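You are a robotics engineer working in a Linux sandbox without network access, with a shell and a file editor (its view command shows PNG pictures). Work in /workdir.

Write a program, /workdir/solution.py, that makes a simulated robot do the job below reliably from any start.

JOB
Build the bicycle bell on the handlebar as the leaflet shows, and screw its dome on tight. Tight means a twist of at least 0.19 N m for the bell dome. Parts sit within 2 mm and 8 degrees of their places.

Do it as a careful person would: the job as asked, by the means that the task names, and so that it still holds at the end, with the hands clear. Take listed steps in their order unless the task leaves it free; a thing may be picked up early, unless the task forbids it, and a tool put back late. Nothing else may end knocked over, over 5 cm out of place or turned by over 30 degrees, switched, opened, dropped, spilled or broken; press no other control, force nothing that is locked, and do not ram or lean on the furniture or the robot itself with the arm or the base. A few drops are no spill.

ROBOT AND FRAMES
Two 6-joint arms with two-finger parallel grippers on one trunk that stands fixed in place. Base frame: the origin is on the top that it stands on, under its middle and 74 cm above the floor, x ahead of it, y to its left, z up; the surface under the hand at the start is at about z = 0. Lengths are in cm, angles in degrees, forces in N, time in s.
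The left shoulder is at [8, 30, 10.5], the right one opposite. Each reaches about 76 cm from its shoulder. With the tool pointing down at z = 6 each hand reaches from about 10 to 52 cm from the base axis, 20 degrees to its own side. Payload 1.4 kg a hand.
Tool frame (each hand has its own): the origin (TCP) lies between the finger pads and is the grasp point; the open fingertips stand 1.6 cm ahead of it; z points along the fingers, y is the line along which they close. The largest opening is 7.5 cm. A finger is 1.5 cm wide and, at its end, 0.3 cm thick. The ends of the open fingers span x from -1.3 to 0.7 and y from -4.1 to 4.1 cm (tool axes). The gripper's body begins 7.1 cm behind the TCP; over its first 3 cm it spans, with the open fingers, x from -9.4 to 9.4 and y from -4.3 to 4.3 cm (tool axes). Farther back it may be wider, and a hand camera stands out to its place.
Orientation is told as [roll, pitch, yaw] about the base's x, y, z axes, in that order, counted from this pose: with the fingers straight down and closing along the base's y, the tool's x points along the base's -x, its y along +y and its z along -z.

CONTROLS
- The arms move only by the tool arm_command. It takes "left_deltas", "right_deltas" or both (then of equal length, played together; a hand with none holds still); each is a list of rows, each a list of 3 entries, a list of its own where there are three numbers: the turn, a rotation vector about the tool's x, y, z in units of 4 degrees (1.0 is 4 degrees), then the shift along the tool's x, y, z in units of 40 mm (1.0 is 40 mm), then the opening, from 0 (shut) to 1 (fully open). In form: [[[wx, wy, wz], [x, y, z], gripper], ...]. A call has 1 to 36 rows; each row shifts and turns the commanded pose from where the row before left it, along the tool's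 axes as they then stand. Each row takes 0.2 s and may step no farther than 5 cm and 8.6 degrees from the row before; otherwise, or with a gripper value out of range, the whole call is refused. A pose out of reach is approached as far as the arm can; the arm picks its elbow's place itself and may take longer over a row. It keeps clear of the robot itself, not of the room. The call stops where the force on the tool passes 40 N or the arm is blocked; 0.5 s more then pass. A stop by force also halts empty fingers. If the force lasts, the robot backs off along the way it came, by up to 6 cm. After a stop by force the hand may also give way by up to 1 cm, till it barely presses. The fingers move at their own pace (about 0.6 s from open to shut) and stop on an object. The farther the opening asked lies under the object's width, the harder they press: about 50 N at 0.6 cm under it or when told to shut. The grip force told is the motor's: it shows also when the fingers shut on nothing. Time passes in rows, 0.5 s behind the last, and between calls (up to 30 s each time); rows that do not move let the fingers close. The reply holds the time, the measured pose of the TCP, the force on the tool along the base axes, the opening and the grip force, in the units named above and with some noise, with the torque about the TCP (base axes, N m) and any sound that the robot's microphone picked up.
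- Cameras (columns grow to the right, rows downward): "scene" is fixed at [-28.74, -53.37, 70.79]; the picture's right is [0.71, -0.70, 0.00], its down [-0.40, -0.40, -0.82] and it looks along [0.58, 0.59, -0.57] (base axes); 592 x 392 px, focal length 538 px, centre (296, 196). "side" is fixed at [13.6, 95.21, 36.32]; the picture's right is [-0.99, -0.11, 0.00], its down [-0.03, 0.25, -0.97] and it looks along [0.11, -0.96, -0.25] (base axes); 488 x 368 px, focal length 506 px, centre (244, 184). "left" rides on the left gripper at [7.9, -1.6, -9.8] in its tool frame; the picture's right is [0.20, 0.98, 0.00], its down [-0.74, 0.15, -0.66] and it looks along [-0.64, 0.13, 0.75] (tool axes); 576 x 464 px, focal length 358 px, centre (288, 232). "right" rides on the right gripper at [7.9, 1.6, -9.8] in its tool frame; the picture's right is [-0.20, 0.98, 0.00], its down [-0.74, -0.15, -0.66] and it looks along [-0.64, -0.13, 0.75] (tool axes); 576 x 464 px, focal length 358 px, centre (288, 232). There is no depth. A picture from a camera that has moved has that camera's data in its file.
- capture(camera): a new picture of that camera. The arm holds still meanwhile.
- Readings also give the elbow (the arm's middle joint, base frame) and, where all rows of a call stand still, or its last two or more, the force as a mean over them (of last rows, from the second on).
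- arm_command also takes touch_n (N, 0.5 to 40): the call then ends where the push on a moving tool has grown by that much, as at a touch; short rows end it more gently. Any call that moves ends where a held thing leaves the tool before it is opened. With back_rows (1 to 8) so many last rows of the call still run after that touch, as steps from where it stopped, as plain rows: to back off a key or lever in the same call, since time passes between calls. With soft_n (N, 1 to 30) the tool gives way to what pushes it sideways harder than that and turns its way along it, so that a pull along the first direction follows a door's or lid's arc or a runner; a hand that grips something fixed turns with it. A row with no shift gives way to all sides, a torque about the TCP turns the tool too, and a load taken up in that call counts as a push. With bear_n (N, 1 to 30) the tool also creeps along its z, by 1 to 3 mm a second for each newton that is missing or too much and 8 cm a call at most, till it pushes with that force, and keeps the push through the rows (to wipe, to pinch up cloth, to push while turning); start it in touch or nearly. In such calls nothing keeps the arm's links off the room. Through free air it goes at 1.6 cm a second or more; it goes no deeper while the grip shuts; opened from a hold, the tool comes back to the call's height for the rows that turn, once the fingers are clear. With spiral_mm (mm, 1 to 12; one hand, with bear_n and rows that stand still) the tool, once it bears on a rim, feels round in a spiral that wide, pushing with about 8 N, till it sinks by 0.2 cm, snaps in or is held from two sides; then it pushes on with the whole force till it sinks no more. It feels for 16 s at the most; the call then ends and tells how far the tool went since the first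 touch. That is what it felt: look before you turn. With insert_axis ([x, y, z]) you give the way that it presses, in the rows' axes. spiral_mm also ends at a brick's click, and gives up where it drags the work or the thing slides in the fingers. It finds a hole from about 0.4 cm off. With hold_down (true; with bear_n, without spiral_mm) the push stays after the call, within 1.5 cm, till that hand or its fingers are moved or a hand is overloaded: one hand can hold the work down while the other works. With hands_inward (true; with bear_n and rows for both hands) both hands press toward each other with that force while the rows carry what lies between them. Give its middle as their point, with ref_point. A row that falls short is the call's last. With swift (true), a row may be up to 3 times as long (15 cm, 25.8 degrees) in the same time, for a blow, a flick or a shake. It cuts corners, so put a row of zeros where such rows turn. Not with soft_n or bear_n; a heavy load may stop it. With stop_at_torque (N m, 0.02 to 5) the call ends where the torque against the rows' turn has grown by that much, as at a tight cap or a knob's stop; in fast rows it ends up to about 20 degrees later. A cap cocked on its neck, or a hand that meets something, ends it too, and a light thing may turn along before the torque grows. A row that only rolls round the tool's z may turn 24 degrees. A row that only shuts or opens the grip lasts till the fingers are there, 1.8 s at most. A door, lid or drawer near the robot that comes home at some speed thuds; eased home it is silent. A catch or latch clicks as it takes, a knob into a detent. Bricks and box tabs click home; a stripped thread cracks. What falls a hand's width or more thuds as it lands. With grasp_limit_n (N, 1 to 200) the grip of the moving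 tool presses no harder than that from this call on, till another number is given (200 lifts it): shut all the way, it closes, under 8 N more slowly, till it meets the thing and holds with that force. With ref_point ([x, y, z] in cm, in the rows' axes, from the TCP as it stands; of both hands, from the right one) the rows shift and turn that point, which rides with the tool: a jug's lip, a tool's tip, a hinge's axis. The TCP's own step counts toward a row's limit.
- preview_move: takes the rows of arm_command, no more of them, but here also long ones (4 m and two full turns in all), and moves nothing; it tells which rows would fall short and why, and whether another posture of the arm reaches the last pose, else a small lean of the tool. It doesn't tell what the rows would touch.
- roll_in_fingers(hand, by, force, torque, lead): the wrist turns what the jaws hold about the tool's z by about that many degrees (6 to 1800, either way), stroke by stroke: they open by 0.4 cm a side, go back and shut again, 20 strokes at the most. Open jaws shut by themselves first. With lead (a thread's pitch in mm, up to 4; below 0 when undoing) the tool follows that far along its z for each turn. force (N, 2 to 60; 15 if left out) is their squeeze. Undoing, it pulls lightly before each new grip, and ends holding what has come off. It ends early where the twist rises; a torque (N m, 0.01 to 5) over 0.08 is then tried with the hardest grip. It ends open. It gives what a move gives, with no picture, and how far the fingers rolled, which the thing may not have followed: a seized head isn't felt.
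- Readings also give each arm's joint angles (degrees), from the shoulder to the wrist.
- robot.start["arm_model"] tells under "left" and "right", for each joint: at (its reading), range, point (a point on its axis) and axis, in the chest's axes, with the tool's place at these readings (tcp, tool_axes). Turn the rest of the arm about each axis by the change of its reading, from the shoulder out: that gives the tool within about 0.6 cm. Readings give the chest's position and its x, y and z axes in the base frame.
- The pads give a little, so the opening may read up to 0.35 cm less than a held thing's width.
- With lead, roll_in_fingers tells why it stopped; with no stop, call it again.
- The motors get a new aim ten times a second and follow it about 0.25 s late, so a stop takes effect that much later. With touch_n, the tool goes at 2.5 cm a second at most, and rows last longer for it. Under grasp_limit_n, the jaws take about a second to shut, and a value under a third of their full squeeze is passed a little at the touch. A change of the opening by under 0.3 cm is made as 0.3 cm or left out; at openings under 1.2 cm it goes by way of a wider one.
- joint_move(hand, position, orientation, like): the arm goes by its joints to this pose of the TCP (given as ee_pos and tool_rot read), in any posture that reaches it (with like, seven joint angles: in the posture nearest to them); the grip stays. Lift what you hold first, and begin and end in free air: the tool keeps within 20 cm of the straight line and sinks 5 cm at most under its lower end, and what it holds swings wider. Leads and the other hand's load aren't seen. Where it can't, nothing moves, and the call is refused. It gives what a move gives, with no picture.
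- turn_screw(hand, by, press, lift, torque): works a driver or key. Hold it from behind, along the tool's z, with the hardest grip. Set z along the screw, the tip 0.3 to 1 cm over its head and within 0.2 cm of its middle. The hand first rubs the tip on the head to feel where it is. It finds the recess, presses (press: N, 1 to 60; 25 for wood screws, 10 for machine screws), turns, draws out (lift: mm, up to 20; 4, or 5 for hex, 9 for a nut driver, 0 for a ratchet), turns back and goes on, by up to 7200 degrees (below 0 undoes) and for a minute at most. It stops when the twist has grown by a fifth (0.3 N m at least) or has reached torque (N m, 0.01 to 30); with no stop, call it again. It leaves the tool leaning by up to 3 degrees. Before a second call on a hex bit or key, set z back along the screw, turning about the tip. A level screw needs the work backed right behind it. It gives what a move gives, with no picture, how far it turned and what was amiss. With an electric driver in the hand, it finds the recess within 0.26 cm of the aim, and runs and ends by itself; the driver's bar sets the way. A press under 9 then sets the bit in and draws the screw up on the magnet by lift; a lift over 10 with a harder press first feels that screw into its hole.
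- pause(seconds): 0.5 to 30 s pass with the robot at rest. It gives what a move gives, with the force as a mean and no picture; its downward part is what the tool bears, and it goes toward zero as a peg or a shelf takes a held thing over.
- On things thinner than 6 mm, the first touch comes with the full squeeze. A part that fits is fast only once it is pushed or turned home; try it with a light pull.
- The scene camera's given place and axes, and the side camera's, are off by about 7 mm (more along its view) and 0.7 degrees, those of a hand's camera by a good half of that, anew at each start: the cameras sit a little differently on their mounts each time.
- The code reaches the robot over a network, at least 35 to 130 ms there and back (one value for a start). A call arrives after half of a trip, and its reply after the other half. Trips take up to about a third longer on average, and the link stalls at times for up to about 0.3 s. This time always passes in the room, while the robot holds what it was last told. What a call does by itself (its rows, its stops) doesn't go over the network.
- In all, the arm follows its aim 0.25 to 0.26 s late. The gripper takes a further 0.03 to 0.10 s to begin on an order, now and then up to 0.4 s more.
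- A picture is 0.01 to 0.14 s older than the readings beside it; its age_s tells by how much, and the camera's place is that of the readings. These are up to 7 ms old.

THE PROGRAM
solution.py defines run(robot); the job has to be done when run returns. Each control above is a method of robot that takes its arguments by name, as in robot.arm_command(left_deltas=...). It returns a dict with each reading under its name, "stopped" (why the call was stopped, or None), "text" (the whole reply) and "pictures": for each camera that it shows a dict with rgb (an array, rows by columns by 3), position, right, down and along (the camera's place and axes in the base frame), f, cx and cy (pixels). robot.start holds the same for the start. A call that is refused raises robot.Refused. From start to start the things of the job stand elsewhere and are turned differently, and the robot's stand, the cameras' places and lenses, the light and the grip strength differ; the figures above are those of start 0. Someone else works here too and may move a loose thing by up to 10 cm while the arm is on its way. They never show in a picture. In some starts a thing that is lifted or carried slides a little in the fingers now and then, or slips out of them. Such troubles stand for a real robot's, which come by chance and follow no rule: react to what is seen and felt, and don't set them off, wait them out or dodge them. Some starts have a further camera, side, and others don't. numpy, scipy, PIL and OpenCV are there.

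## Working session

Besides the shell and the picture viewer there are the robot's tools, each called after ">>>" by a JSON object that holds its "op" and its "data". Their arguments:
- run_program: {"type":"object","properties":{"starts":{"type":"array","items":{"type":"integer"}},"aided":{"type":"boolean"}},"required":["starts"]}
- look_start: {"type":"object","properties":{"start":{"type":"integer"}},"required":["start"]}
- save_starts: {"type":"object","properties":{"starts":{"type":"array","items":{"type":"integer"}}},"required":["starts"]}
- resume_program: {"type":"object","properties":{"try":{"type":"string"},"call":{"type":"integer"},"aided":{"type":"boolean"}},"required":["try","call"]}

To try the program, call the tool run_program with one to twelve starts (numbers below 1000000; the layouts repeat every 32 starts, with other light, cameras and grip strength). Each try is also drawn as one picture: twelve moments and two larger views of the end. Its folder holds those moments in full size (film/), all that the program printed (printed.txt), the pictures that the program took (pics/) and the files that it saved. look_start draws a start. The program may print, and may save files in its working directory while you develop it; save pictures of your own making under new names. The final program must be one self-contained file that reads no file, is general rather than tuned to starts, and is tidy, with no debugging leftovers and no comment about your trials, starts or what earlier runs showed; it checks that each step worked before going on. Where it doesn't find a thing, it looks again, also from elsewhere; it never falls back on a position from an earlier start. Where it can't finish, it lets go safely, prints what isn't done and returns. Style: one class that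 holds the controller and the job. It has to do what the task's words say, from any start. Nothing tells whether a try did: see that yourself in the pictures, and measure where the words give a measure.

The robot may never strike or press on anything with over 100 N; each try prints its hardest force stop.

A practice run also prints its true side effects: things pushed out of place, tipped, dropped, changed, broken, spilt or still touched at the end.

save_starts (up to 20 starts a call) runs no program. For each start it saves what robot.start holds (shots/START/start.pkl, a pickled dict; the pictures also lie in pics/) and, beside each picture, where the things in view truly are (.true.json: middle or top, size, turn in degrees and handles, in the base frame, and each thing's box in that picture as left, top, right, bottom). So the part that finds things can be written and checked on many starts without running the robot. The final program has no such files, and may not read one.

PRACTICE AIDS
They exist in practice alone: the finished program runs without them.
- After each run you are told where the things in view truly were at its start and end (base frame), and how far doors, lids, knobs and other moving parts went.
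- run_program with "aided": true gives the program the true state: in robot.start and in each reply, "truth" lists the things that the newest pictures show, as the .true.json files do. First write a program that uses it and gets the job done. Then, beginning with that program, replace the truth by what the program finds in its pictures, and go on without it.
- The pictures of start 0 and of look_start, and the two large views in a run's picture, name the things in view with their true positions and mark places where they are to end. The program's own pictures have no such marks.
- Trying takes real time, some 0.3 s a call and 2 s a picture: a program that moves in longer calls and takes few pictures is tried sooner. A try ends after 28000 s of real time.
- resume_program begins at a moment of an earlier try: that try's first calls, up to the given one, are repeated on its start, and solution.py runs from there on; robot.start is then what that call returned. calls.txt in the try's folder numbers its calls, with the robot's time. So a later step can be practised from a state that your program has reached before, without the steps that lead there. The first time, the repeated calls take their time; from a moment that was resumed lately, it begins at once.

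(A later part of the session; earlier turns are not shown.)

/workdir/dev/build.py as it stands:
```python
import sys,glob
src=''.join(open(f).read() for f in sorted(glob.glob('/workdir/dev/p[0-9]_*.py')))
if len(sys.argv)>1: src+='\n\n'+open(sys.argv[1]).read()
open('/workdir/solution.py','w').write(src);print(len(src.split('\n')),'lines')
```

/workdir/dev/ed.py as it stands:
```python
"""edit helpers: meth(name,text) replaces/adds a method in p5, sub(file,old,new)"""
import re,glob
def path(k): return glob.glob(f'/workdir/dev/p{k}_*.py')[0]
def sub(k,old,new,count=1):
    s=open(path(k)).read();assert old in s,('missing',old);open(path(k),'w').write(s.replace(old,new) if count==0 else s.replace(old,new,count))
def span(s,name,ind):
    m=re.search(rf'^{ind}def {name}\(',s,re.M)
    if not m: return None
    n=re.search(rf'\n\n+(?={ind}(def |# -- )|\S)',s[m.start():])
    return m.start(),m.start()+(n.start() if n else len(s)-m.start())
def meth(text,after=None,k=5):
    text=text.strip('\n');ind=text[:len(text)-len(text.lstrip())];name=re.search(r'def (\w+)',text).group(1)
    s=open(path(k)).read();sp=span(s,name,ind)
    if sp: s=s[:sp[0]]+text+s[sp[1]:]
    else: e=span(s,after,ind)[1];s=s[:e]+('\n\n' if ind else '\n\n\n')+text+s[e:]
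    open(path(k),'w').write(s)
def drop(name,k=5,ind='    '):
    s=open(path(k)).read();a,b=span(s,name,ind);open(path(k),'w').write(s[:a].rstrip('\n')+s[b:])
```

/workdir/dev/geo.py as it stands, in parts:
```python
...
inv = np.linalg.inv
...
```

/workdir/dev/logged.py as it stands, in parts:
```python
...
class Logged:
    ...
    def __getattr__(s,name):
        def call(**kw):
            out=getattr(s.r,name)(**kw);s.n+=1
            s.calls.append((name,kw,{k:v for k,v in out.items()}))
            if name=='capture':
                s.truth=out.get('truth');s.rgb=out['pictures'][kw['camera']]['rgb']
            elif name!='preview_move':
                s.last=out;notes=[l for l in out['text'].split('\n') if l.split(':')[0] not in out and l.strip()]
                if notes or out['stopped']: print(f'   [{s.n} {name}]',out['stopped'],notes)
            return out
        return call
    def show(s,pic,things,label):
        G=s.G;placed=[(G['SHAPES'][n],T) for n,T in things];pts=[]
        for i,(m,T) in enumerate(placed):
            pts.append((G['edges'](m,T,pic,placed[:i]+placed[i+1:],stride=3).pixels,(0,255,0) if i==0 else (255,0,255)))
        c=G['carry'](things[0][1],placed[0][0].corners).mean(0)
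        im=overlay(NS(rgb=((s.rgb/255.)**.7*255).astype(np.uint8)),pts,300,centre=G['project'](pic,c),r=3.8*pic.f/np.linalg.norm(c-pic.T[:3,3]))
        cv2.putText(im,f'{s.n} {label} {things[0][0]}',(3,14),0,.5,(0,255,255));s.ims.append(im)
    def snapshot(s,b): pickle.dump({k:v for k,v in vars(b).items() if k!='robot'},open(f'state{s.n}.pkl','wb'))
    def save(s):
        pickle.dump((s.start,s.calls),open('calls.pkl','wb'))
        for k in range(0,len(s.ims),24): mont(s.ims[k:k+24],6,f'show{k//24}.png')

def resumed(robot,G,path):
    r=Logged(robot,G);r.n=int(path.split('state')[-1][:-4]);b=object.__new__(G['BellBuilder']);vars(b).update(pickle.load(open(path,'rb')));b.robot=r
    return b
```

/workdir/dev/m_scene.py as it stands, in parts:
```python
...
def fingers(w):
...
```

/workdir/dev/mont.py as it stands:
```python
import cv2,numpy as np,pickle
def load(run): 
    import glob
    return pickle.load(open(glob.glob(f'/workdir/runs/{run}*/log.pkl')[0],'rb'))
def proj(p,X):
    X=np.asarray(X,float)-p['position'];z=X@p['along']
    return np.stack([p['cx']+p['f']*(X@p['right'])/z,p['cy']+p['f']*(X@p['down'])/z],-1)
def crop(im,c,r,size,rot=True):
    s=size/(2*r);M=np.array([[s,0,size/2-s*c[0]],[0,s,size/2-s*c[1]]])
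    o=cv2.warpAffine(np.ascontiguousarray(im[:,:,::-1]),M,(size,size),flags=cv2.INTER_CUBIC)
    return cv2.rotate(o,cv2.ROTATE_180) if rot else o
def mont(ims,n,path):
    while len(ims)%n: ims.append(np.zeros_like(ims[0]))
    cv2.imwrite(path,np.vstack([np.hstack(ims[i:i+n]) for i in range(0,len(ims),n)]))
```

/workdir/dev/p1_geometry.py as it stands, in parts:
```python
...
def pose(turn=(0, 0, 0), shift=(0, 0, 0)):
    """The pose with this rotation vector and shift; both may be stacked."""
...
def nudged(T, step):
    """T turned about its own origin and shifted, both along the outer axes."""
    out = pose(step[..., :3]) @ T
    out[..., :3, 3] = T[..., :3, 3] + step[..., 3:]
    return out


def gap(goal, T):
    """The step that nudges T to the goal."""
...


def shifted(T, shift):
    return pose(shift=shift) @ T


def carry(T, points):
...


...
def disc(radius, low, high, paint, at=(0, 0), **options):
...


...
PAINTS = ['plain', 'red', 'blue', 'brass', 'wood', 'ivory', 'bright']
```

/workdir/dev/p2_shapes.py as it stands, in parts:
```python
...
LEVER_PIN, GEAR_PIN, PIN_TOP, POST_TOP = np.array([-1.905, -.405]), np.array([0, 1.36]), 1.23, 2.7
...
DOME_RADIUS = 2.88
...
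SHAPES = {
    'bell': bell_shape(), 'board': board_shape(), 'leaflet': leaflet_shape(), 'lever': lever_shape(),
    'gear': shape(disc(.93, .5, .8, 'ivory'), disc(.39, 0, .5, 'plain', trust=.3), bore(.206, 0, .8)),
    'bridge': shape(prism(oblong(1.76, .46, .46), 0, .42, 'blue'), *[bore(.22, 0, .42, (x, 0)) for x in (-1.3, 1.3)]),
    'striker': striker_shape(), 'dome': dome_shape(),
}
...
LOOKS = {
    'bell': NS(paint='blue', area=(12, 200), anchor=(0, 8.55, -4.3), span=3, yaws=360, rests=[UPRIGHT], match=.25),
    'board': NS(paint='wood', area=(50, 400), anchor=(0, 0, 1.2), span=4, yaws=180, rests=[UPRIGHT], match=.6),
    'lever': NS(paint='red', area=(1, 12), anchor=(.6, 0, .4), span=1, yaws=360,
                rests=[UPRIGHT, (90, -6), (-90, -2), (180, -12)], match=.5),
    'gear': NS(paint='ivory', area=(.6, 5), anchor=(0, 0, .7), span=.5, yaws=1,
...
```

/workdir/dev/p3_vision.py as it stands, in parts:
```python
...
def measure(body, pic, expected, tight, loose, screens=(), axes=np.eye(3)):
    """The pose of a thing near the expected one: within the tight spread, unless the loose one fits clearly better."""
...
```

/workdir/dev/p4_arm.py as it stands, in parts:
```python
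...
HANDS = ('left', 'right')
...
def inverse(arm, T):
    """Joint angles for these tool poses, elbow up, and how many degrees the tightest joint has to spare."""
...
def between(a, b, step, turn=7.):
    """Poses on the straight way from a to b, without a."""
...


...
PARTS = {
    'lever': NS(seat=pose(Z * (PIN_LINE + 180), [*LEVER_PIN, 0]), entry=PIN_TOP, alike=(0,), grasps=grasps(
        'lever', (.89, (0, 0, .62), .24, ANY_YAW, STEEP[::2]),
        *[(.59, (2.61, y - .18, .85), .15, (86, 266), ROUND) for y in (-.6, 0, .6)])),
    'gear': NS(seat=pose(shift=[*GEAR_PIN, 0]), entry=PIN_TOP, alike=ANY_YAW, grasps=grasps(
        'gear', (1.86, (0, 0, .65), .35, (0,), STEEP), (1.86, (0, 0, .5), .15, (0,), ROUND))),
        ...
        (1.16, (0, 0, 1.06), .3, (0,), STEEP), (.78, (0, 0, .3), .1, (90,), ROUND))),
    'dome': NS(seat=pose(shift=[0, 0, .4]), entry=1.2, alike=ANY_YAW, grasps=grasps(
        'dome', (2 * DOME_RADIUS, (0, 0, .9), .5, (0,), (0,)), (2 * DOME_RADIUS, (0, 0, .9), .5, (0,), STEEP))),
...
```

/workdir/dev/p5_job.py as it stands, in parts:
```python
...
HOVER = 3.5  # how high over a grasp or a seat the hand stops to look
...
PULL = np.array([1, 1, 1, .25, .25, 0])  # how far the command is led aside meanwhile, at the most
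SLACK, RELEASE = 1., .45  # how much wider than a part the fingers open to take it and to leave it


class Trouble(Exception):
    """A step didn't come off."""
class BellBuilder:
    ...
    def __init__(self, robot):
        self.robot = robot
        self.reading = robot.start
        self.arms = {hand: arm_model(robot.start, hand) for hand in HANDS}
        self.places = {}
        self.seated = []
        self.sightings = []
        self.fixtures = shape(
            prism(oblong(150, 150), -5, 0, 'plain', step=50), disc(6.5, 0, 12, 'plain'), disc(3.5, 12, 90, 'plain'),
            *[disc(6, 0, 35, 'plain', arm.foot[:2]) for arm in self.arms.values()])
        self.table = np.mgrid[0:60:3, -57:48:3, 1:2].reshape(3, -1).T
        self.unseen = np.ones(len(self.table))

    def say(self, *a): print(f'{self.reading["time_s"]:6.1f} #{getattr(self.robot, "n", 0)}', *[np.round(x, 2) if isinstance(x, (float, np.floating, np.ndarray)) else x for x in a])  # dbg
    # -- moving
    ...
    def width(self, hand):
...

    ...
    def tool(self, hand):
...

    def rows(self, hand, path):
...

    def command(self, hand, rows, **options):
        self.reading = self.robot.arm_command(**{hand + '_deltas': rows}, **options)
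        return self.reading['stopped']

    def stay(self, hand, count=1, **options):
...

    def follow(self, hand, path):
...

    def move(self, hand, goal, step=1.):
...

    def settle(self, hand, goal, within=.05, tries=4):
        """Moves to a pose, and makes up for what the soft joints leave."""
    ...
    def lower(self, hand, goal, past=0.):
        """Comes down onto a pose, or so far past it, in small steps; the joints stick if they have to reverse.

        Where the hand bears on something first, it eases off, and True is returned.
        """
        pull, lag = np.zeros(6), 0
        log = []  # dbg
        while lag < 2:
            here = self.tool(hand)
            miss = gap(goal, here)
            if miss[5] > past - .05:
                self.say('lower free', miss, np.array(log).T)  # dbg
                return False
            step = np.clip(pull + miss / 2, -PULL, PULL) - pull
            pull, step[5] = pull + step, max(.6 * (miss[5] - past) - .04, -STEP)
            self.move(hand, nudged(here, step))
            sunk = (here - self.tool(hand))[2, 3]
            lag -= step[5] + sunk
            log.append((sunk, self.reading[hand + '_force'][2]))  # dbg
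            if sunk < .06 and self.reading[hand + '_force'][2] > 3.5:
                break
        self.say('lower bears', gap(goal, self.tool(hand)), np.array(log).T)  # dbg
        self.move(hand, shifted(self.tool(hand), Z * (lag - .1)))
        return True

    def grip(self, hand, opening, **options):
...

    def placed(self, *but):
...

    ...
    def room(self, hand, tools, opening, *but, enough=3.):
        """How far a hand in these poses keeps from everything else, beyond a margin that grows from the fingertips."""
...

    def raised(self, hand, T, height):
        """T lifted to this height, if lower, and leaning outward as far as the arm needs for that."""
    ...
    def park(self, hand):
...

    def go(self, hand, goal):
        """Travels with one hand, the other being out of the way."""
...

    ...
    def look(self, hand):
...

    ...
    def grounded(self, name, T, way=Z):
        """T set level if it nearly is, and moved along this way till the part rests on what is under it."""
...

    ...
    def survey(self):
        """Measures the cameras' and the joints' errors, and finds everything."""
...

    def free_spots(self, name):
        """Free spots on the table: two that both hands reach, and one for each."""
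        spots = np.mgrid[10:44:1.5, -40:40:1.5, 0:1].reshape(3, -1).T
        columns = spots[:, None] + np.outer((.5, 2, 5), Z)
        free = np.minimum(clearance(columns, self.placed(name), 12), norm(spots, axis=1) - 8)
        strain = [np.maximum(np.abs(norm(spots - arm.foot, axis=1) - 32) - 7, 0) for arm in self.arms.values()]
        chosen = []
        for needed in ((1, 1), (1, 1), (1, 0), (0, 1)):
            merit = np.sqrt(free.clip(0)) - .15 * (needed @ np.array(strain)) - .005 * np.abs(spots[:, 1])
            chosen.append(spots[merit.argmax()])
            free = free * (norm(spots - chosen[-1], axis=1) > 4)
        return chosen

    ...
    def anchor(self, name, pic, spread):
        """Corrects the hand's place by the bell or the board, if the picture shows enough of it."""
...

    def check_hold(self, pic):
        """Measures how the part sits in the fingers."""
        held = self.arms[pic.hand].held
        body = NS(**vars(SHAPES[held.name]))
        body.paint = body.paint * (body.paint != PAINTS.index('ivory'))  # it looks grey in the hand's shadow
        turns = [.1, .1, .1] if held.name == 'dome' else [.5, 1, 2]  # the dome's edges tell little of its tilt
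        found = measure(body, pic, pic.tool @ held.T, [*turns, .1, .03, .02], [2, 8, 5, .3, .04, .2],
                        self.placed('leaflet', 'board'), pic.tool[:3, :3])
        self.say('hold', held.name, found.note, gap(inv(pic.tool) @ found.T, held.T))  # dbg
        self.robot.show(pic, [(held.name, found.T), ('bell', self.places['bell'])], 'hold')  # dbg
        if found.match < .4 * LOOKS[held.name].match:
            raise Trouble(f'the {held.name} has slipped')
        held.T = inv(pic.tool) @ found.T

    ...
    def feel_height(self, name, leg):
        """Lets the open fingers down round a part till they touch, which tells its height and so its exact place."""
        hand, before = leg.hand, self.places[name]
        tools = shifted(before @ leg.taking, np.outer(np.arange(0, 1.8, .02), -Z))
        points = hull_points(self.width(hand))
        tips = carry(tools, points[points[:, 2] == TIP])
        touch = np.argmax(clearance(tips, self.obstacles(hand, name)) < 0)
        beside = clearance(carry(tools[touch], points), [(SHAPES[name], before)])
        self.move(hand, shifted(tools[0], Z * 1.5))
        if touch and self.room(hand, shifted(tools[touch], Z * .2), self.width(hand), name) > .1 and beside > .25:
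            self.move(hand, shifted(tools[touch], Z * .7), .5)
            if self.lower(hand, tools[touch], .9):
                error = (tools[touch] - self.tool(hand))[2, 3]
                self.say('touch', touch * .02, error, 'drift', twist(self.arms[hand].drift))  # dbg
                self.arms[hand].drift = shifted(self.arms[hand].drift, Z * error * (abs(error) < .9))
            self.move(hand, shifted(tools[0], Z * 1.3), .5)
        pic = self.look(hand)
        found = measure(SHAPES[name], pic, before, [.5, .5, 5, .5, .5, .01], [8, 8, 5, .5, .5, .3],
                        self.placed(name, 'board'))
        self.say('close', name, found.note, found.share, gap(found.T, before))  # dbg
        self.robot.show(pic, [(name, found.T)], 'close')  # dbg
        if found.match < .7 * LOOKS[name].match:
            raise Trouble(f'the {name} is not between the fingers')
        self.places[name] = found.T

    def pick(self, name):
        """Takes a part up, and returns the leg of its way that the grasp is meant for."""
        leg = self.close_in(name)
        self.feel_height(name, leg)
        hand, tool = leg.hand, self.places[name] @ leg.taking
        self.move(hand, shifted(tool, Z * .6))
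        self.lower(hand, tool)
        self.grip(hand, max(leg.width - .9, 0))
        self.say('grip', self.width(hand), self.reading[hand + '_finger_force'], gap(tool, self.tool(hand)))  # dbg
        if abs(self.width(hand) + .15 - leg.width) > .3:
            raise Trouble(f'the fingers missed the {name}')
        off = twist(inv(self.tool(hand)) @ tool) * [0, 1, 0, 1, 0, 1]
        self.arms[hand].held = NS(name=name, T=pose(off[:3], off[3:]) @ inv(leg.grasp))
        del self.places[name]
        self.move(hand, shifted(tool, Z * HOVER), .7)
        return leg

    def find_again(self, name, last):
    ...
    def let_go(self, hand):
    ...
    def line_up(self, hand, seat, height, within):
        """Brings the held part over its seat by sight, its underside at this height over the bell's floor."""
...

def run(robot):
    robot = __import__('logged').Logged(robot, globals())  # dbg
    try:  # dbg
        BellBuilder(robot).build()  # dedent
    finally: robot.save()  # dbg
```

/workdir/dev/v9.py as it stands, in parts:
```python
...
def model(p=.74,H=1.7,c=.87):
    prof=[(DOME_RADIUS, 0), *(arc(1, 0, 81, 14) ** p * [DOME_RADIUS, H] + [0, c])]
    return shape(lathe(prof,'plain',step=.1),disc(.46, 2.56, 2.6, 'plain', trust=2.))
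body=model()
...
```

View /tmp/a.png

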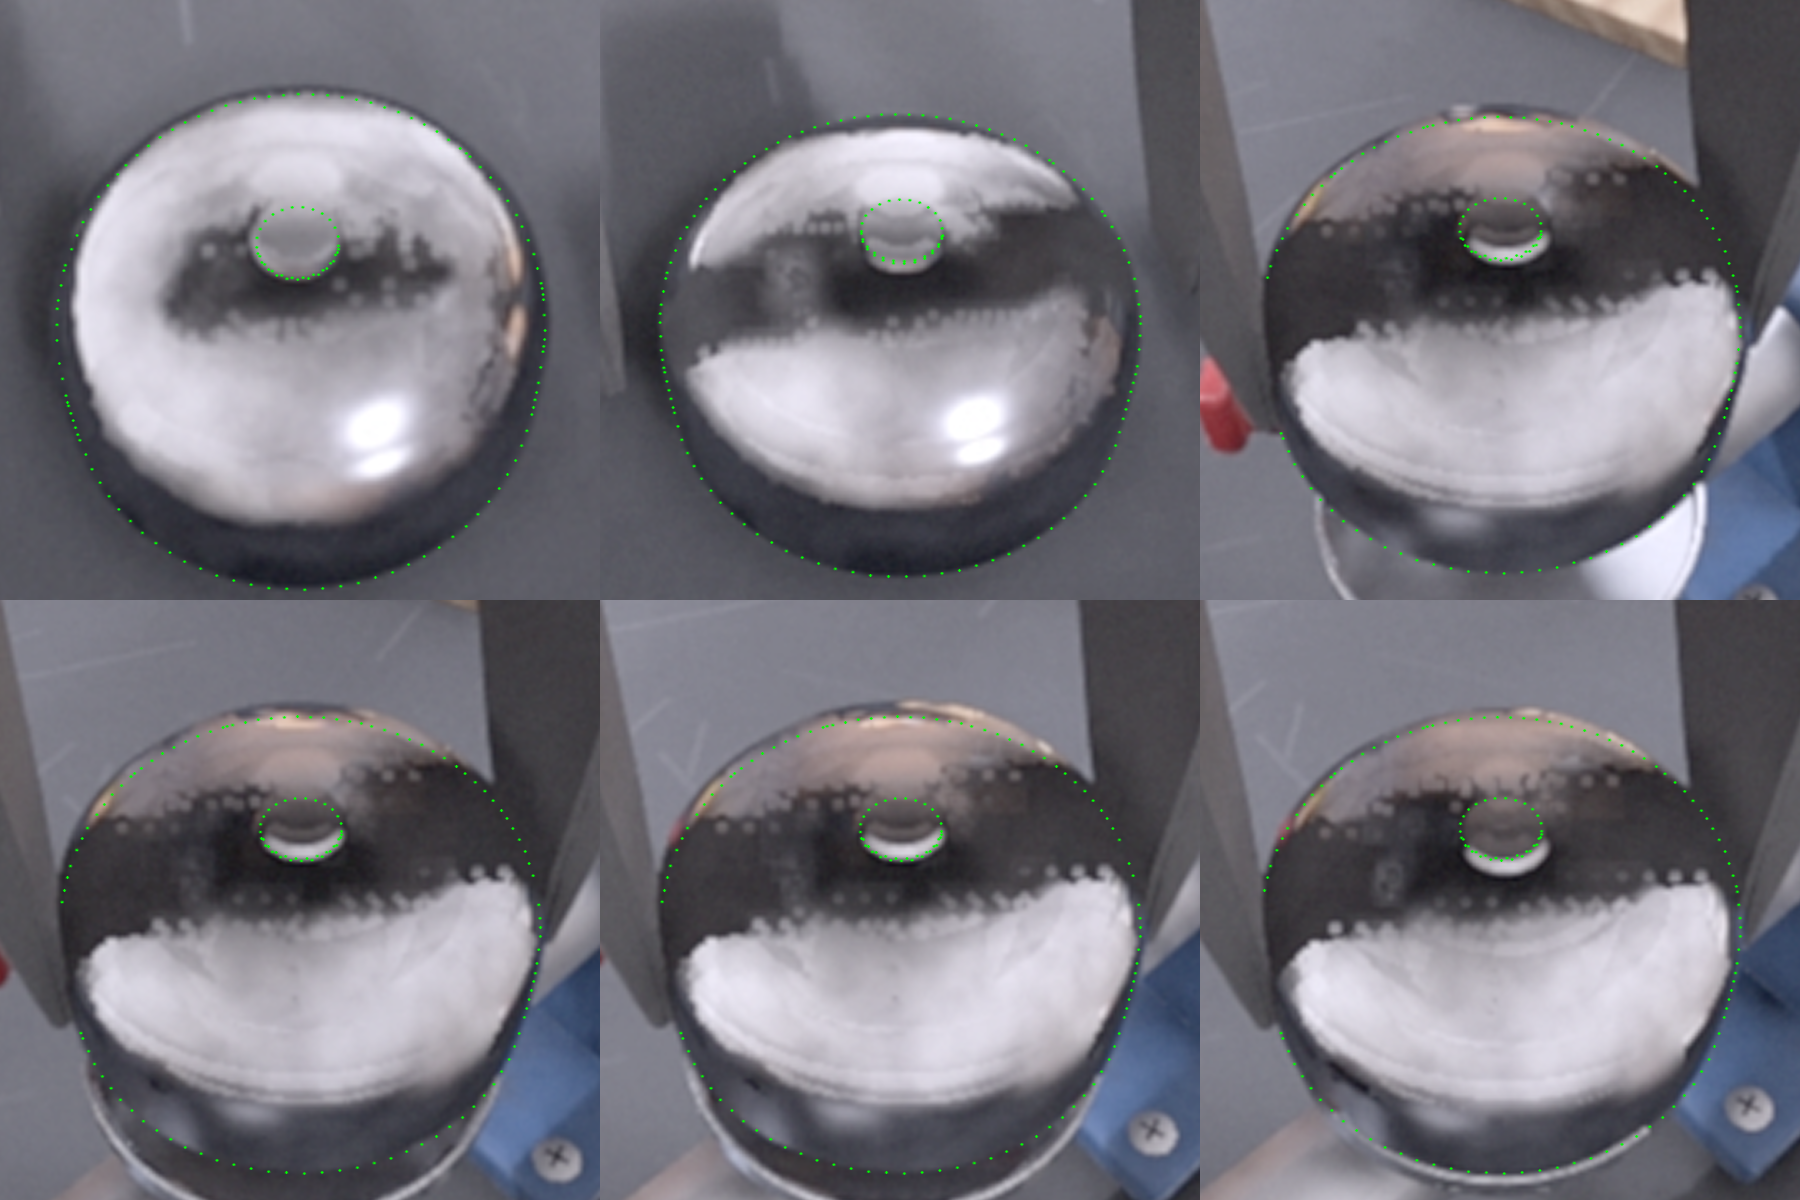

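```bash
cd /workdir/dev
cat > /tmp/e.py <<'E'
from ed import *
sub(2,"disc(.46, 2.56, 2.6, 'plain', trust=2.))","disc(.47, 2.53, 2.62, 'plain', trust=2.))")
meth('''
def in_hand(body):
    """A shape as it looks between the fingers, which shade its ivory and fill its mirror."""
    paint = np.where(body.paint == PAINTS.index('ivory'), 0, body.paint)
    return NS(**{**vars(body), 'paint': paint, 'mirror': np.zeros_like(body.mirror)})
''',after='lying',k=2)
sub(4,"'dome': NS(seat=pose(shift=[0, 0, .4]), entry=1.2,","'dome': NS(seat=pose(shift=[0, 0, .8]), entry=1.25,")
sub(5,"SLACK, RELEASE = 1., .45  # how much wider than a part the fingers open to take it and to leave it\n",
"""SLACK, RELEASE = 1., .45  # how much wider than a part the fingers open to take it and to leave it
ROUND_DOME = 2 * DOME_RADIUS + .75  # open no wider than this, the fingers pass between the dome and the thumb pad
TIGHT = .19  # N m; the twist is read with the wrist's friction in it, so it is taken to twice that
""")
meth('''
    def check_hold(self, pic):
        """Measures how the part sits in the fingers."""
        held = self.arms[pic.hand].held
        tight = [.1, .3, .1, .1, .03, .02] if held.name == 'dome' else [.5, 1, 2, .1, .03, .02]
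        found = measure(in_hand(SHAPES[held.name]), pic, pic.tool @ held.T, tight, [2, 8, 5, .3, .04, .2],
                        self.placed('leaflet', 'board'), pic.tool[:3, :3])
        self.say('hold', held.name, found.note[:2], gap(inv(pic.tool) @ found.T, held.T))  # dbg
        self.robot.show(pic, [(held.name, found.T), ('bell', self.places['bell'])], 'hold')  # dbg
        if found.match < .4 * LOOKS[held.name].match:
            raise Trouble(f'the {held.name} has slipped')
        held.T = inv(pic.tool) @ found.T
''')
meth('''
    def view_bell(self, hand):
        """Corrects the hand's place by a picture of the bell, and the hold on a part with it."""
        pic = self.look(hand)
        if not self.anchor('bell', pic, [.5, .5, 1, .5, .5, .5]):
            raise Trouble('the base of the bell is not to be seen')
        if self.arms[hand].held:
            self.check_hold(pic)
        return pic
''',after='miss')
sub(5,"""            pic = self.look(hand)
            if not self.anchor('bell', pic, [.5, .5, 1, .5, .5, .5]):
                raise Trouble('the base of the bell is not to be seen')
            self.check_hold(pic)
            miss = self.miss(hand, over)""","""            self.view_bell(hand)
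            miss = self.miss(hand, over)""")
meth('''
    def push_home(self, hand, seat):
        """Tells whether the held part is down on its seat; if it has caught on an edge, it feels round first."""
        if self.miss(hand, seat)[5] < -.15:
            self.stay(hand, 2, bear_n=6, spiral_mm=2.5, insert_axis=(-Z @ self.tool(hand)[:3, :3]).tolist())
            self.say('spiral', self.miss(hand, seat), np.array(self.reading[hand + '_force']))  # dbg
            aside = self.places['bell'][:3, :2] @ self.miss(hand, seat)[3:5]
            self.move(hand, shifted(self.tool(hand), aside + Z * .3))
        self.view_bell(hand)
        miss = self.miss(hand, seat)
        self.say('home?', miss)  # dbg
        return -.25 < miss[5] < .4 and norm(miss[3:5]) < .35
''',after='line_up')
meth('''
    def seat(self, hand, seat, fasten):
        """Brings the held part onto its pin, again and again till fasten tells that it is on."""
        held = self.arms[hand].held
        over = PARTS[held.name].entry + .3
        self.go(hand, self.places['bell'] @ shifted(seat, Z * HOVER) @ inv(held.T))
        self.line_up(hand, seat, POST_TOP + .6, .2)
        for aside in (0, 0, .12, -.12):  # along the tool's x, of which its camera tells least
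            aim = shifted(seat, aside * (seat @ inv(held.T))[:3, 0] * [1, 1, 0])
            self.line_up(hand, aim, over, .06)
            self.robot.snapshot(self)  # dbg
            self.lower(hand, self.places['bell'] @ aim @ inv(held.T), .5)
            if fasten():
                return
            self.move(hand, shifted(self.tool(hand), Z * (over + .6 - seat[2, 3] + self.miss(hand, seat)[5])), .5)
        raise Trouble(f'the {held.name} would not go on')
''')
meth('''
    def inspect(self, name, pic):
        """Measures a part on its seat, and returns by how much its yaw is off."""
        part = PARTS[name]
        seats = self.places['bell'] @ part.seat @ pose(np.outer(part.alike, Z))
        seat = seats[norm(gap(seats, self.places[name])[:, :3], axis=1).argmin()]
        found = measure(SHAPES[name], pic, seat, [3, 3, 10, .03, .03, .1], [8, 8, 10, .3, .3, .5], self.placed(name))
        miss = gap(seat, found.T)
        self.say('inspect', name, found.note[:2], found.share, miss)  # dbg
        self.robot.show(pic, [(name, found.T), ('bell', self.places['bell'])], 'seated')  # dbg
        if found.match < .6 * LOOKS[name].match or norm(miss[3:5]) > .2 or miss[5] < -.3 or norm(miss[:2]) > 9:
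            raise Trouble(f'the {name} is not on its seat')
        self.places[name] = nudged(seat, -miss * [0, 0, 1, 0, 0, 0])
        return miss[2]
''',after='seat')
meth('''
    def fit_on(self, leg):
        """Puts the held part on its pin and leaves it there."""
        name = self.arms[leg.hand].held.name
        self.seat(leg.hand, leg.seat, lambda: self.push_home(leg.hand, leg.seat))
        self.let_go(leg.hand)
        self.inspect(name, self.view_bell(leg.hand))

    # -- screwing
''',after='inspect')
s=open(path(5)).read()
a=s.index("    # -- screwing");e=s.index("def run(robot)")
s=s[:a]+'''    # -- screwing

    def stroke(self, leg):
        """The hand's poses on the dome, clockwise, over the longest arc that it can turn."""
        arm = self.arms[leg.hand]
        tools = self.places['bell'] @ pose(np.outer(range(360, -360, -7), Z)) @ PARTS['dome'].seat @ leg.grasp
        spare = np.minimum(inverse(arm, tools)[1], inverse(arm, shifted(tools, Z * HOVER))[1])
        free = (spare > 4) & (self.room(leg.hand, tools, ROUND_DOME, *PARTS) > 0)
        return max(np.split(tools, np.flatnonzero(~free)), key=len)[1:]

    def round_post(self, hand, turns):
        """The tool's poses when it is turned clockwise about the post by these angles."""
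        bell = self.places['bell']
        return bell @ pose(np.outer(turns, -Z)) @ inv(bell) @ self.tool(hand)

    def is_fast(self, hand):
        """Tries with a light pull whether the held part is fast."""
        low = self.tool(hand)[2, 3]
        for count in range(1, 12):
            self.move(hand, shifted(self.tool(hand), Z * .25))
            if self.tool(hand)[2, 3] > low + .4:
                return False
            if self.reading[hand + '_force'][2] < -5:
                break
        self.say('fast', count, self.tool(hand)[2, 3] - low, self.reading[hand + '_force'][2])  # dbg
        self.move(hand, shifted(self.tool(hand), -Z * .15 * count))
        return True

    def start_thread(self, hand, stroke):
        """Turns the dome a little while pressing it on the post; tells whether the thread took."""
        self.stay(hand, 2, bear_n=7)
        self.command(hand, self.rows(hand, self.round_post(hand, 7 * np.arange(1, min(len(stroke), 15)))),
                     bear_n=7, stop_at_torque=.3)
        self.say('start', self.miss(hand, PARTS['dome'].seat)[3:], self.reading[hand + '_force'], self.reading[hand + '_wrist_torque'])  # dbg
        return self.is_fast(hand)

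    def along(self, hand, stroke):
        """How far along the stroke the hand is."""
        return norm(gap(stroke, self.tool(hand))[:, :3], axis=1).argmin()

    def grip_anew(self, hand, stroke):
        self.grip(hand, ROUND_DOME)
        self.follow(hand, np.r_[between(self.tool(hand), stroke[self.along(hand, stroke)], 1.),
                                stroke[self.along(hand, stroke)::-1]])
        self.settle(hand, stroke[0], .12, 2)
        self.grip(hand, 0, grasp_limit_n=25)
        if abs(self.width(hand) + .15 - 2 * DOME_RADIUS) > .4:
            raise Trouble('the fingers missed the dome')

    def tighten(self, hand):
        """Turns on in small steps till the twist is well over what is asked."""
        twists = [0]
        while len(twists) < 30 and np.mean(twists[-2:]) < 2 * TIGHT:
            self.command(hand, self.rows(hand, self.round_post(hand, [1.5] * 4)))
            twists.append(self.reading[hand + '_wrist_torque'][2])
        self.say('twists', np.array(twists))  # dbg
        return np.mean(twists[-2:]) >= 2 * TIGHT

    def screw_on(self, leg):
        """Sets the held dome on the post and screws it tight, stroke by stroke."""
        hand, stroke = leg.hand, self.stroke(leg)
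        seat = inv(self.places['bell']) @ stroke[0] @ inv(leg.grasp)
        self.seat(hand, seat, lambda: self.start_thread(hand, stroke))
        self.arms[hand].held, self.places['dome'] = None, self.places['bell'] @ seat
        self.robot.snapshot(self)  # dbg
        turned = 7 * self.along(hand, stroke)
        while turned < 6 * 360:
            self.grip_anew(hand, stroke)
            stopped = self.command(hand, self.rows(hand, stroke[1:37]), stop_at_torque=.18)
            turned += 7 * max(self.along(hand, stroke), 10)
            self.say('stroke', turned, self.reading[hand + '_force'], self.reading[hand + '_wrist_torque'])  # dbg
            if stopped:
                self.grip_anew(hand, stroke)
                if self.tighten(hand):
                    self.grip(hand, ROUND_DOME)
                    self.move(hand, shifted(self.tool(hand), Z * HOVER), .7)
                    pic = self.view_bell(hand); self.inspect('dome', pic); self.inspect('lever', pic)  # dbg
                    return
        raise Trouble('the dome does not get tight')

    # -- the job

    def free_hand(self, hand):
        """Lifts a hand out of the work, and lays down what it still holds."""
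        arm = self.arms[hand]
        if arm.held and abs(self.width(hand) - arm.held.width) > .3:
            arm.held = None
        if not arm.held:
            self.grip(hand, self.width(hand) + RELEASE)
        self.move(hand, self.raised(hand, self.tool(hand), min(self.tool(hand)[2, 3] + HOVER, 14))[0], .7)
        if arm.held:
            self.put_down(hand, self.resting_place(hand))

    def install(self, name):
        """Takes a part to its seat; after a mishap it is looked for anew."""
        last = self.places[name] if name in self.places else self.places['bell']
        for _ in range(8):
            try:
                self.robot.snapshot(self)  # dbg
                if name not in self.places:
                    self.find_again(name, last)
                leg = self.pick(name)
                if not leg.seats:
                    self.put_down(leg.hand, leg.goal)
                else:
                    return self.screw_on(leg) if name == 'dome' else self.fit_on(leg)
            except Trouble as trouble:
                self.say('TROUBLE', trouble)  # dbg
                last = self.tool(self.active)
                self.places.pop(name, None)
                self.free_hand(self.active)
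        raise Trouble(f'the {name} could not be put on')

    def build(self):
        if not self.places:  # dbg
            self.survey()  # dedent
        for name in list(PARTS)[len(self.seated):]:
            self.install(name)
            self.seated.append(name)
        for hand in HANDS:
            self.park(hand)


'''+s[e:]
open(path(5),'w').write(s)
meth('''
    def put_down(self, hand, goal):
        """Lays the held part on the table, the tool being over this pose."""
        held = self.arms[hand].held
        self.go(hand, shifted(goal, Z * HOVER))
        self.check_hold(self.look(hand))
        goal = shifted(goal, -Z * carry(goal @ held.T, SHAPES[held.name].corners)[:, 2].min())
        self.move(hand, shifted(goal, Z * .8))
        self.lower(hand, goal, 1.)
        self.let_go(hand)
        self.places[held.name] = self.grounded(held.name, self.places[held.name])
''')
meth('''
    def resting_place(self, hand):
        """A tool pose that lays the held part on a free spot, the way up that it is now."""
        held = self.arms[hand].held
        now = self.tool(hand) @ held.T
        lowest = now[2, 3] - carry(now, SHAPES[held.name].corners)[:, 2].min()
        tools = np.array([pose(Z * yaw, spot + Z * lowest) @ shifted(now, -now[:3, 3]) @ inv(held.T)
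                          for spot in self.free_spots(held.name) for yaw in range(0, 360, 30)])
        spare = inverse(self.arms[hand], shifted(tools, Z * HOVER))[1]
        return tools[(np.minimum(spare, 20) + 20 * self.room(hand, tools, held.width + RELEASE, enough=1)).argmax()]
''',after='free_spots')
sub(5,"NS(name=name, T=pose(off[:3], off[3:]) @ inv(leg.grasp))","NS(name=name, width=self.width(hand), T=pose(off[:3], off[3:]) @ inv(leg.grasp))")
sub(5,"""        self.reading = self.robot.arm_command(""","""        self.active = hand
        self.reading = self.robot.arm_command(""")
sub(5,"        self.places = {}\n","        self.active = HANDS[0]\n        self.places = {}\n")
# quieter debugging
sub(5,"self.say('lower free', miss, np.array(log).T)","self.say('lower free', miss)")
sub(5,"self.say('lower bears', gap(goal, self.tool(hand)), np.array(log).T)","self.say('lower bears', gap(goal, self.tool(hand)), np.array(log)[-3:].T.ravel())")
E
PYTHONPATH=. python /tmp/e.py
python - <<'E'
s=open('/workdir/dev/p5_job.py').read()
s=s.replace("""    def say(self, *a): print(f'{self.reading["time_s"]:6.1f} #{getattr(self.robot, "n", 0)}', *[np.round(x, 2) if isinstance(x, (float, np.floating, np.ndarray)) else x for x in a])  # dbg""",
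"""    def say(self, *a): getattr(self.robot, 'say', print)(f'{self.reading["time_s"]:6.1f} #{getattr(self.robot, "n", 0)}', *[np.round(x, 2) if isinstance(x, (float, np.floating, np.ndarray)) else x for x in a])  # dbg""")
open('/workdir/dev/p5_job.py','w').write(s)
s=open('/workdir/dev/logged.py').read()
s=s.replace("if notes or out['stopped']: print(f'   [{s.n} {name}]',out['stopped'],notes)","if notes or out['stopped']: s.say(f'   [{s.n} {name}]','STOP' if 'twist' not in str(out['stopped']) else '',out['stopped'],notes)")
s=s.replace("    def show(","""    def say(s,*a):
        print(*a,file=open('log.txt','a'))
        if a[1] in ('TROUBLE','STOP'): print(*a)
    def show(""")
open('/workdir/dev/logged.py','w').write(s)
E
cat > e_res.py <<'E'
def run(robot):
    b=__import__('logged').resumed(robot,globals(),'/workdir/runs/RUN/stateNUM.pkl');b.reading=robot.start
    try: b.build()
    finally: b.robot.save()
E
cat > res.sh <<'E'
# sh res.sh 020_start59 252 -> build a resuming solution, print the call to resume from
sed "s/RUN/$1/;s/NUM/$2/" e_res.py > /tmp/e_res.py; python build.py /tmp/e_res.py; head -$2 ../runs/$1/calls.txt | grep -v capture | tail -1
E
sh res.sh 020_start59 252
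```

```text
1318 lines
251 323.4 s arm_command
```

>>> {"op": "resume_program", "data": {"try": "020_start59", "call": 251}}

```text
start 59: the program ran to its end; ended at 536 s after 106 calls; force stops 0; side effects: none; picture: runs/026_start59/film.png
truly, at the start (base frame, cm): thumb lever middle [17.1, -10.4, 0.7], turned 62.0 degrees; gear middle [18.9, 16.0, 2.0], turned -74.0 degrees; bridge middle [15.4, 7.2, 2.2], turned -74.0 degrees; striker middle [24.8, -12.8, 0.7], turned 109.0 degrees; bell dome middle [40.1, -24.8, 1.3], turned 9.0 degrees; bell leaflet middle [56.6, 11.6, 13.3], turned -84.0 degrees; bell parts board middle [17.1, 11.4, 1.1], turned -74.0 degrees
truly, at the end (base frame, cm): thumb lever middle [28.1, -11.8, 7.9], turned -88.0 degrees; gear middle [30.5, -9.6, 7.6], turned -90.0 degrees; bridge middle [29.6, -10.5, 8.3], turned 42.0 degrees; striker middle [30.5, -11.0, 8.4], turned 88.0 degrees; bell dome middle [30.5, -11.0, 9.1], turned -106.0 degrees; bell parts board middle [17.1, 11.4, 1.1], turned -74.0 degrees; bell leaflet middle [56.6, 11.6, 13.3], turned -84.0 degrees
   [337 arm_command] STOP stopped in row 22 (right hand): the torque grew by the amount asked; the commanded pose is now the measured one []
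```

```bash
cd /workdir; cut -c1-220 runs/026_start59/log.txt; sed -i "s/'STOP' if 'twist' not in/'STOP' if 'torque grew' not in/" dev/logged.py
```

```text
 323.4 #252 plan dome right stop 1 total 0.3 efforts 0.09 0.21 pick [  0.     0.   -88.1   38.87 -25.48   2.  ] put [ -0.     0.   148.41  29.77 -11.48  10.1 ]
 334.4 #255 hover dome [ 0.56  0.56  0.13  0.72 -0.93 -0.01 -0.01 -0.01] 1.0 [-1.08  0.87  0.17  0.48  0.09 -0.28]
 340.5 #261 lower bears [-0.11  0.   -0.21 -0.03  0.03 -0.2 ] [ 0.27  0.07  0.01 -0.2   3.    3.7 ]
 341.3 #262 touch 0.42 -0.23 drift [0.   0.   0.   0.   0.   0.28]
 342.8 #264 close dome [ 0.31  0.42  0.59  0.42 -0.72 -0.02 -0.04 -0.09] 1.0 [ 0.81  0.18 -1.08 -0.07  0.05 -0.12]
 348.8 #271 lower free [-0.35 -0.12  0.15  0.01 -0.02  0.15]
 349.8 #272 grip 5.64 55.7 [-0.45 -0.12  0.15  0.01 -0.04  0.16]
 363.2 #277 anchor bell 0.5 0.54 [-0.43 -0.47  0.05  0.12 -0.02 -0.01]
 363.2 #277 hold dome [0.56 0.63] [-0.03  0.26 -0.   -0.09  0.01  0.05]
 363.2 #277 line up 3.3 [-0.46 -0.02  0.06  0.14  0.02  0.05]
 365.7 #280 anchor bell 0.45 0.46 [ 0.36  0.07 -0.3  -0.09  0.05 -0.14]
 365.7 #280 hold dome [0.53 0.57] [-0.03 -0.   -0.    0.01  0.01  0.01]
 365.7 #280 line up 1.55 [ 0.13  0.27 -0.45 -0.09  0.02 -0.14]
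 369.6 #284 settle 3 [-0.21  0.02 -0.03  0.04 -0.12 -0.03]
 369.6 #285 anchor bell 0.46 0.45 [ 0.1   0.02  0.14 -0.09  0.09  0.01]
 369.6 #285 hold dome [0.5  0.55] [-0.02  0.   -0.    0.01 -0.    0.  ]
 369.6 #285 line up 1.55 [-0.08  0.03  0.11 -0.06 -0.04 -0.02]
 373.5 #290 anchor bell 0.44 0.47 [-0.16 -0.02  0.17  0.03  0.    0.01]
 373.5 #290 hold dome [0.53 0.56] [-0.02 -0.02 -0.   -0.01  0.    0.01]
 373.5 #290 line up 1.55 [-0.2   0.06  0.17  0.03  0.02 -0.02]
 378.9 #296 lower bears [ 0.02  0.28 -0.15 -0.06  0.05 -0.05] [ 0.29  0.11 -0.02 -0.6   2.9   3.9 ]
 384.2 #299 start [-0.1  -0.07  0.14] [1.7, -0.6, 8.5] [0.18, 0.53, 0.03]
 390.1 #306 fast 7 0.11 -5.4
 406.5 #312 stroke 336 [1.0, 0.1, -0.1] [-0.11, 0.13, 0.03]
 426.0 #317 stroke 574 [1.5, 0.2, 2.0] [-0.18, 0.19, 0.06]
 444.5 #322 stroke 812 [1.5, 0.6, 1.2] [-0.1, 0.14, 0.06]
 463.7 #327 stroke 1050 [1.8, 0.5, 1.0] [-0.07, 0.01, 0.07]
 483.8 #332 stroke 1288 [1.3, 0.5, 0.3] [-0.04, 0.1, 0.05]
   [337 arm_command] STOP stopped in row 22 (right hand): the torque grew by the amount asked; the commanded pose is now the measured one []
 500.4 #337 stroke 1435 [-1.2, 0.2, -0.4] [-0.11, -0.1, -0.22]
 527.6 #354 twists [0.   0.2  0.21 0.19 0.22 0.19 0.37 0.2  0.26 0.26 0.22 0.24 0.4  0.43]
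 530.2 #357 anchor bell 0.46 0.32 [ 0.29  0.27  0.02 -0.   -0.06  0.02]
 530.2 #357 inspect dome [0.5 0.5] 1.0 [-3.91 -3.92 -1.44 -0.02  0.01  0.29]
 530.2 #357 inspect lever [0.75 0.81] 0.3 [ 1.    2.69 -0.83  0.    0.    0.01]
```

View /workdir/runs/026_start59/show0.png

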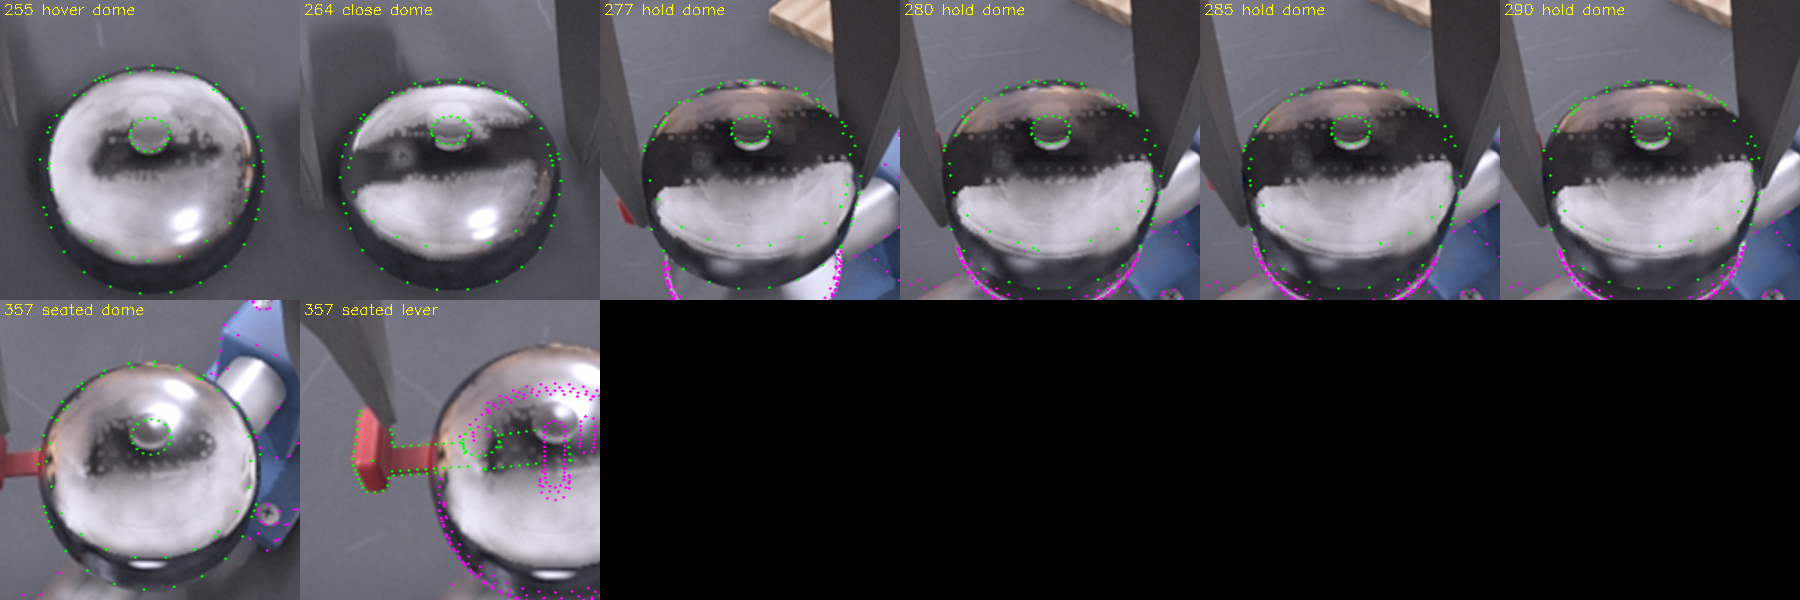

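```bash
cd /workdir/dev; python build.py
```

```text
1312 lines
```

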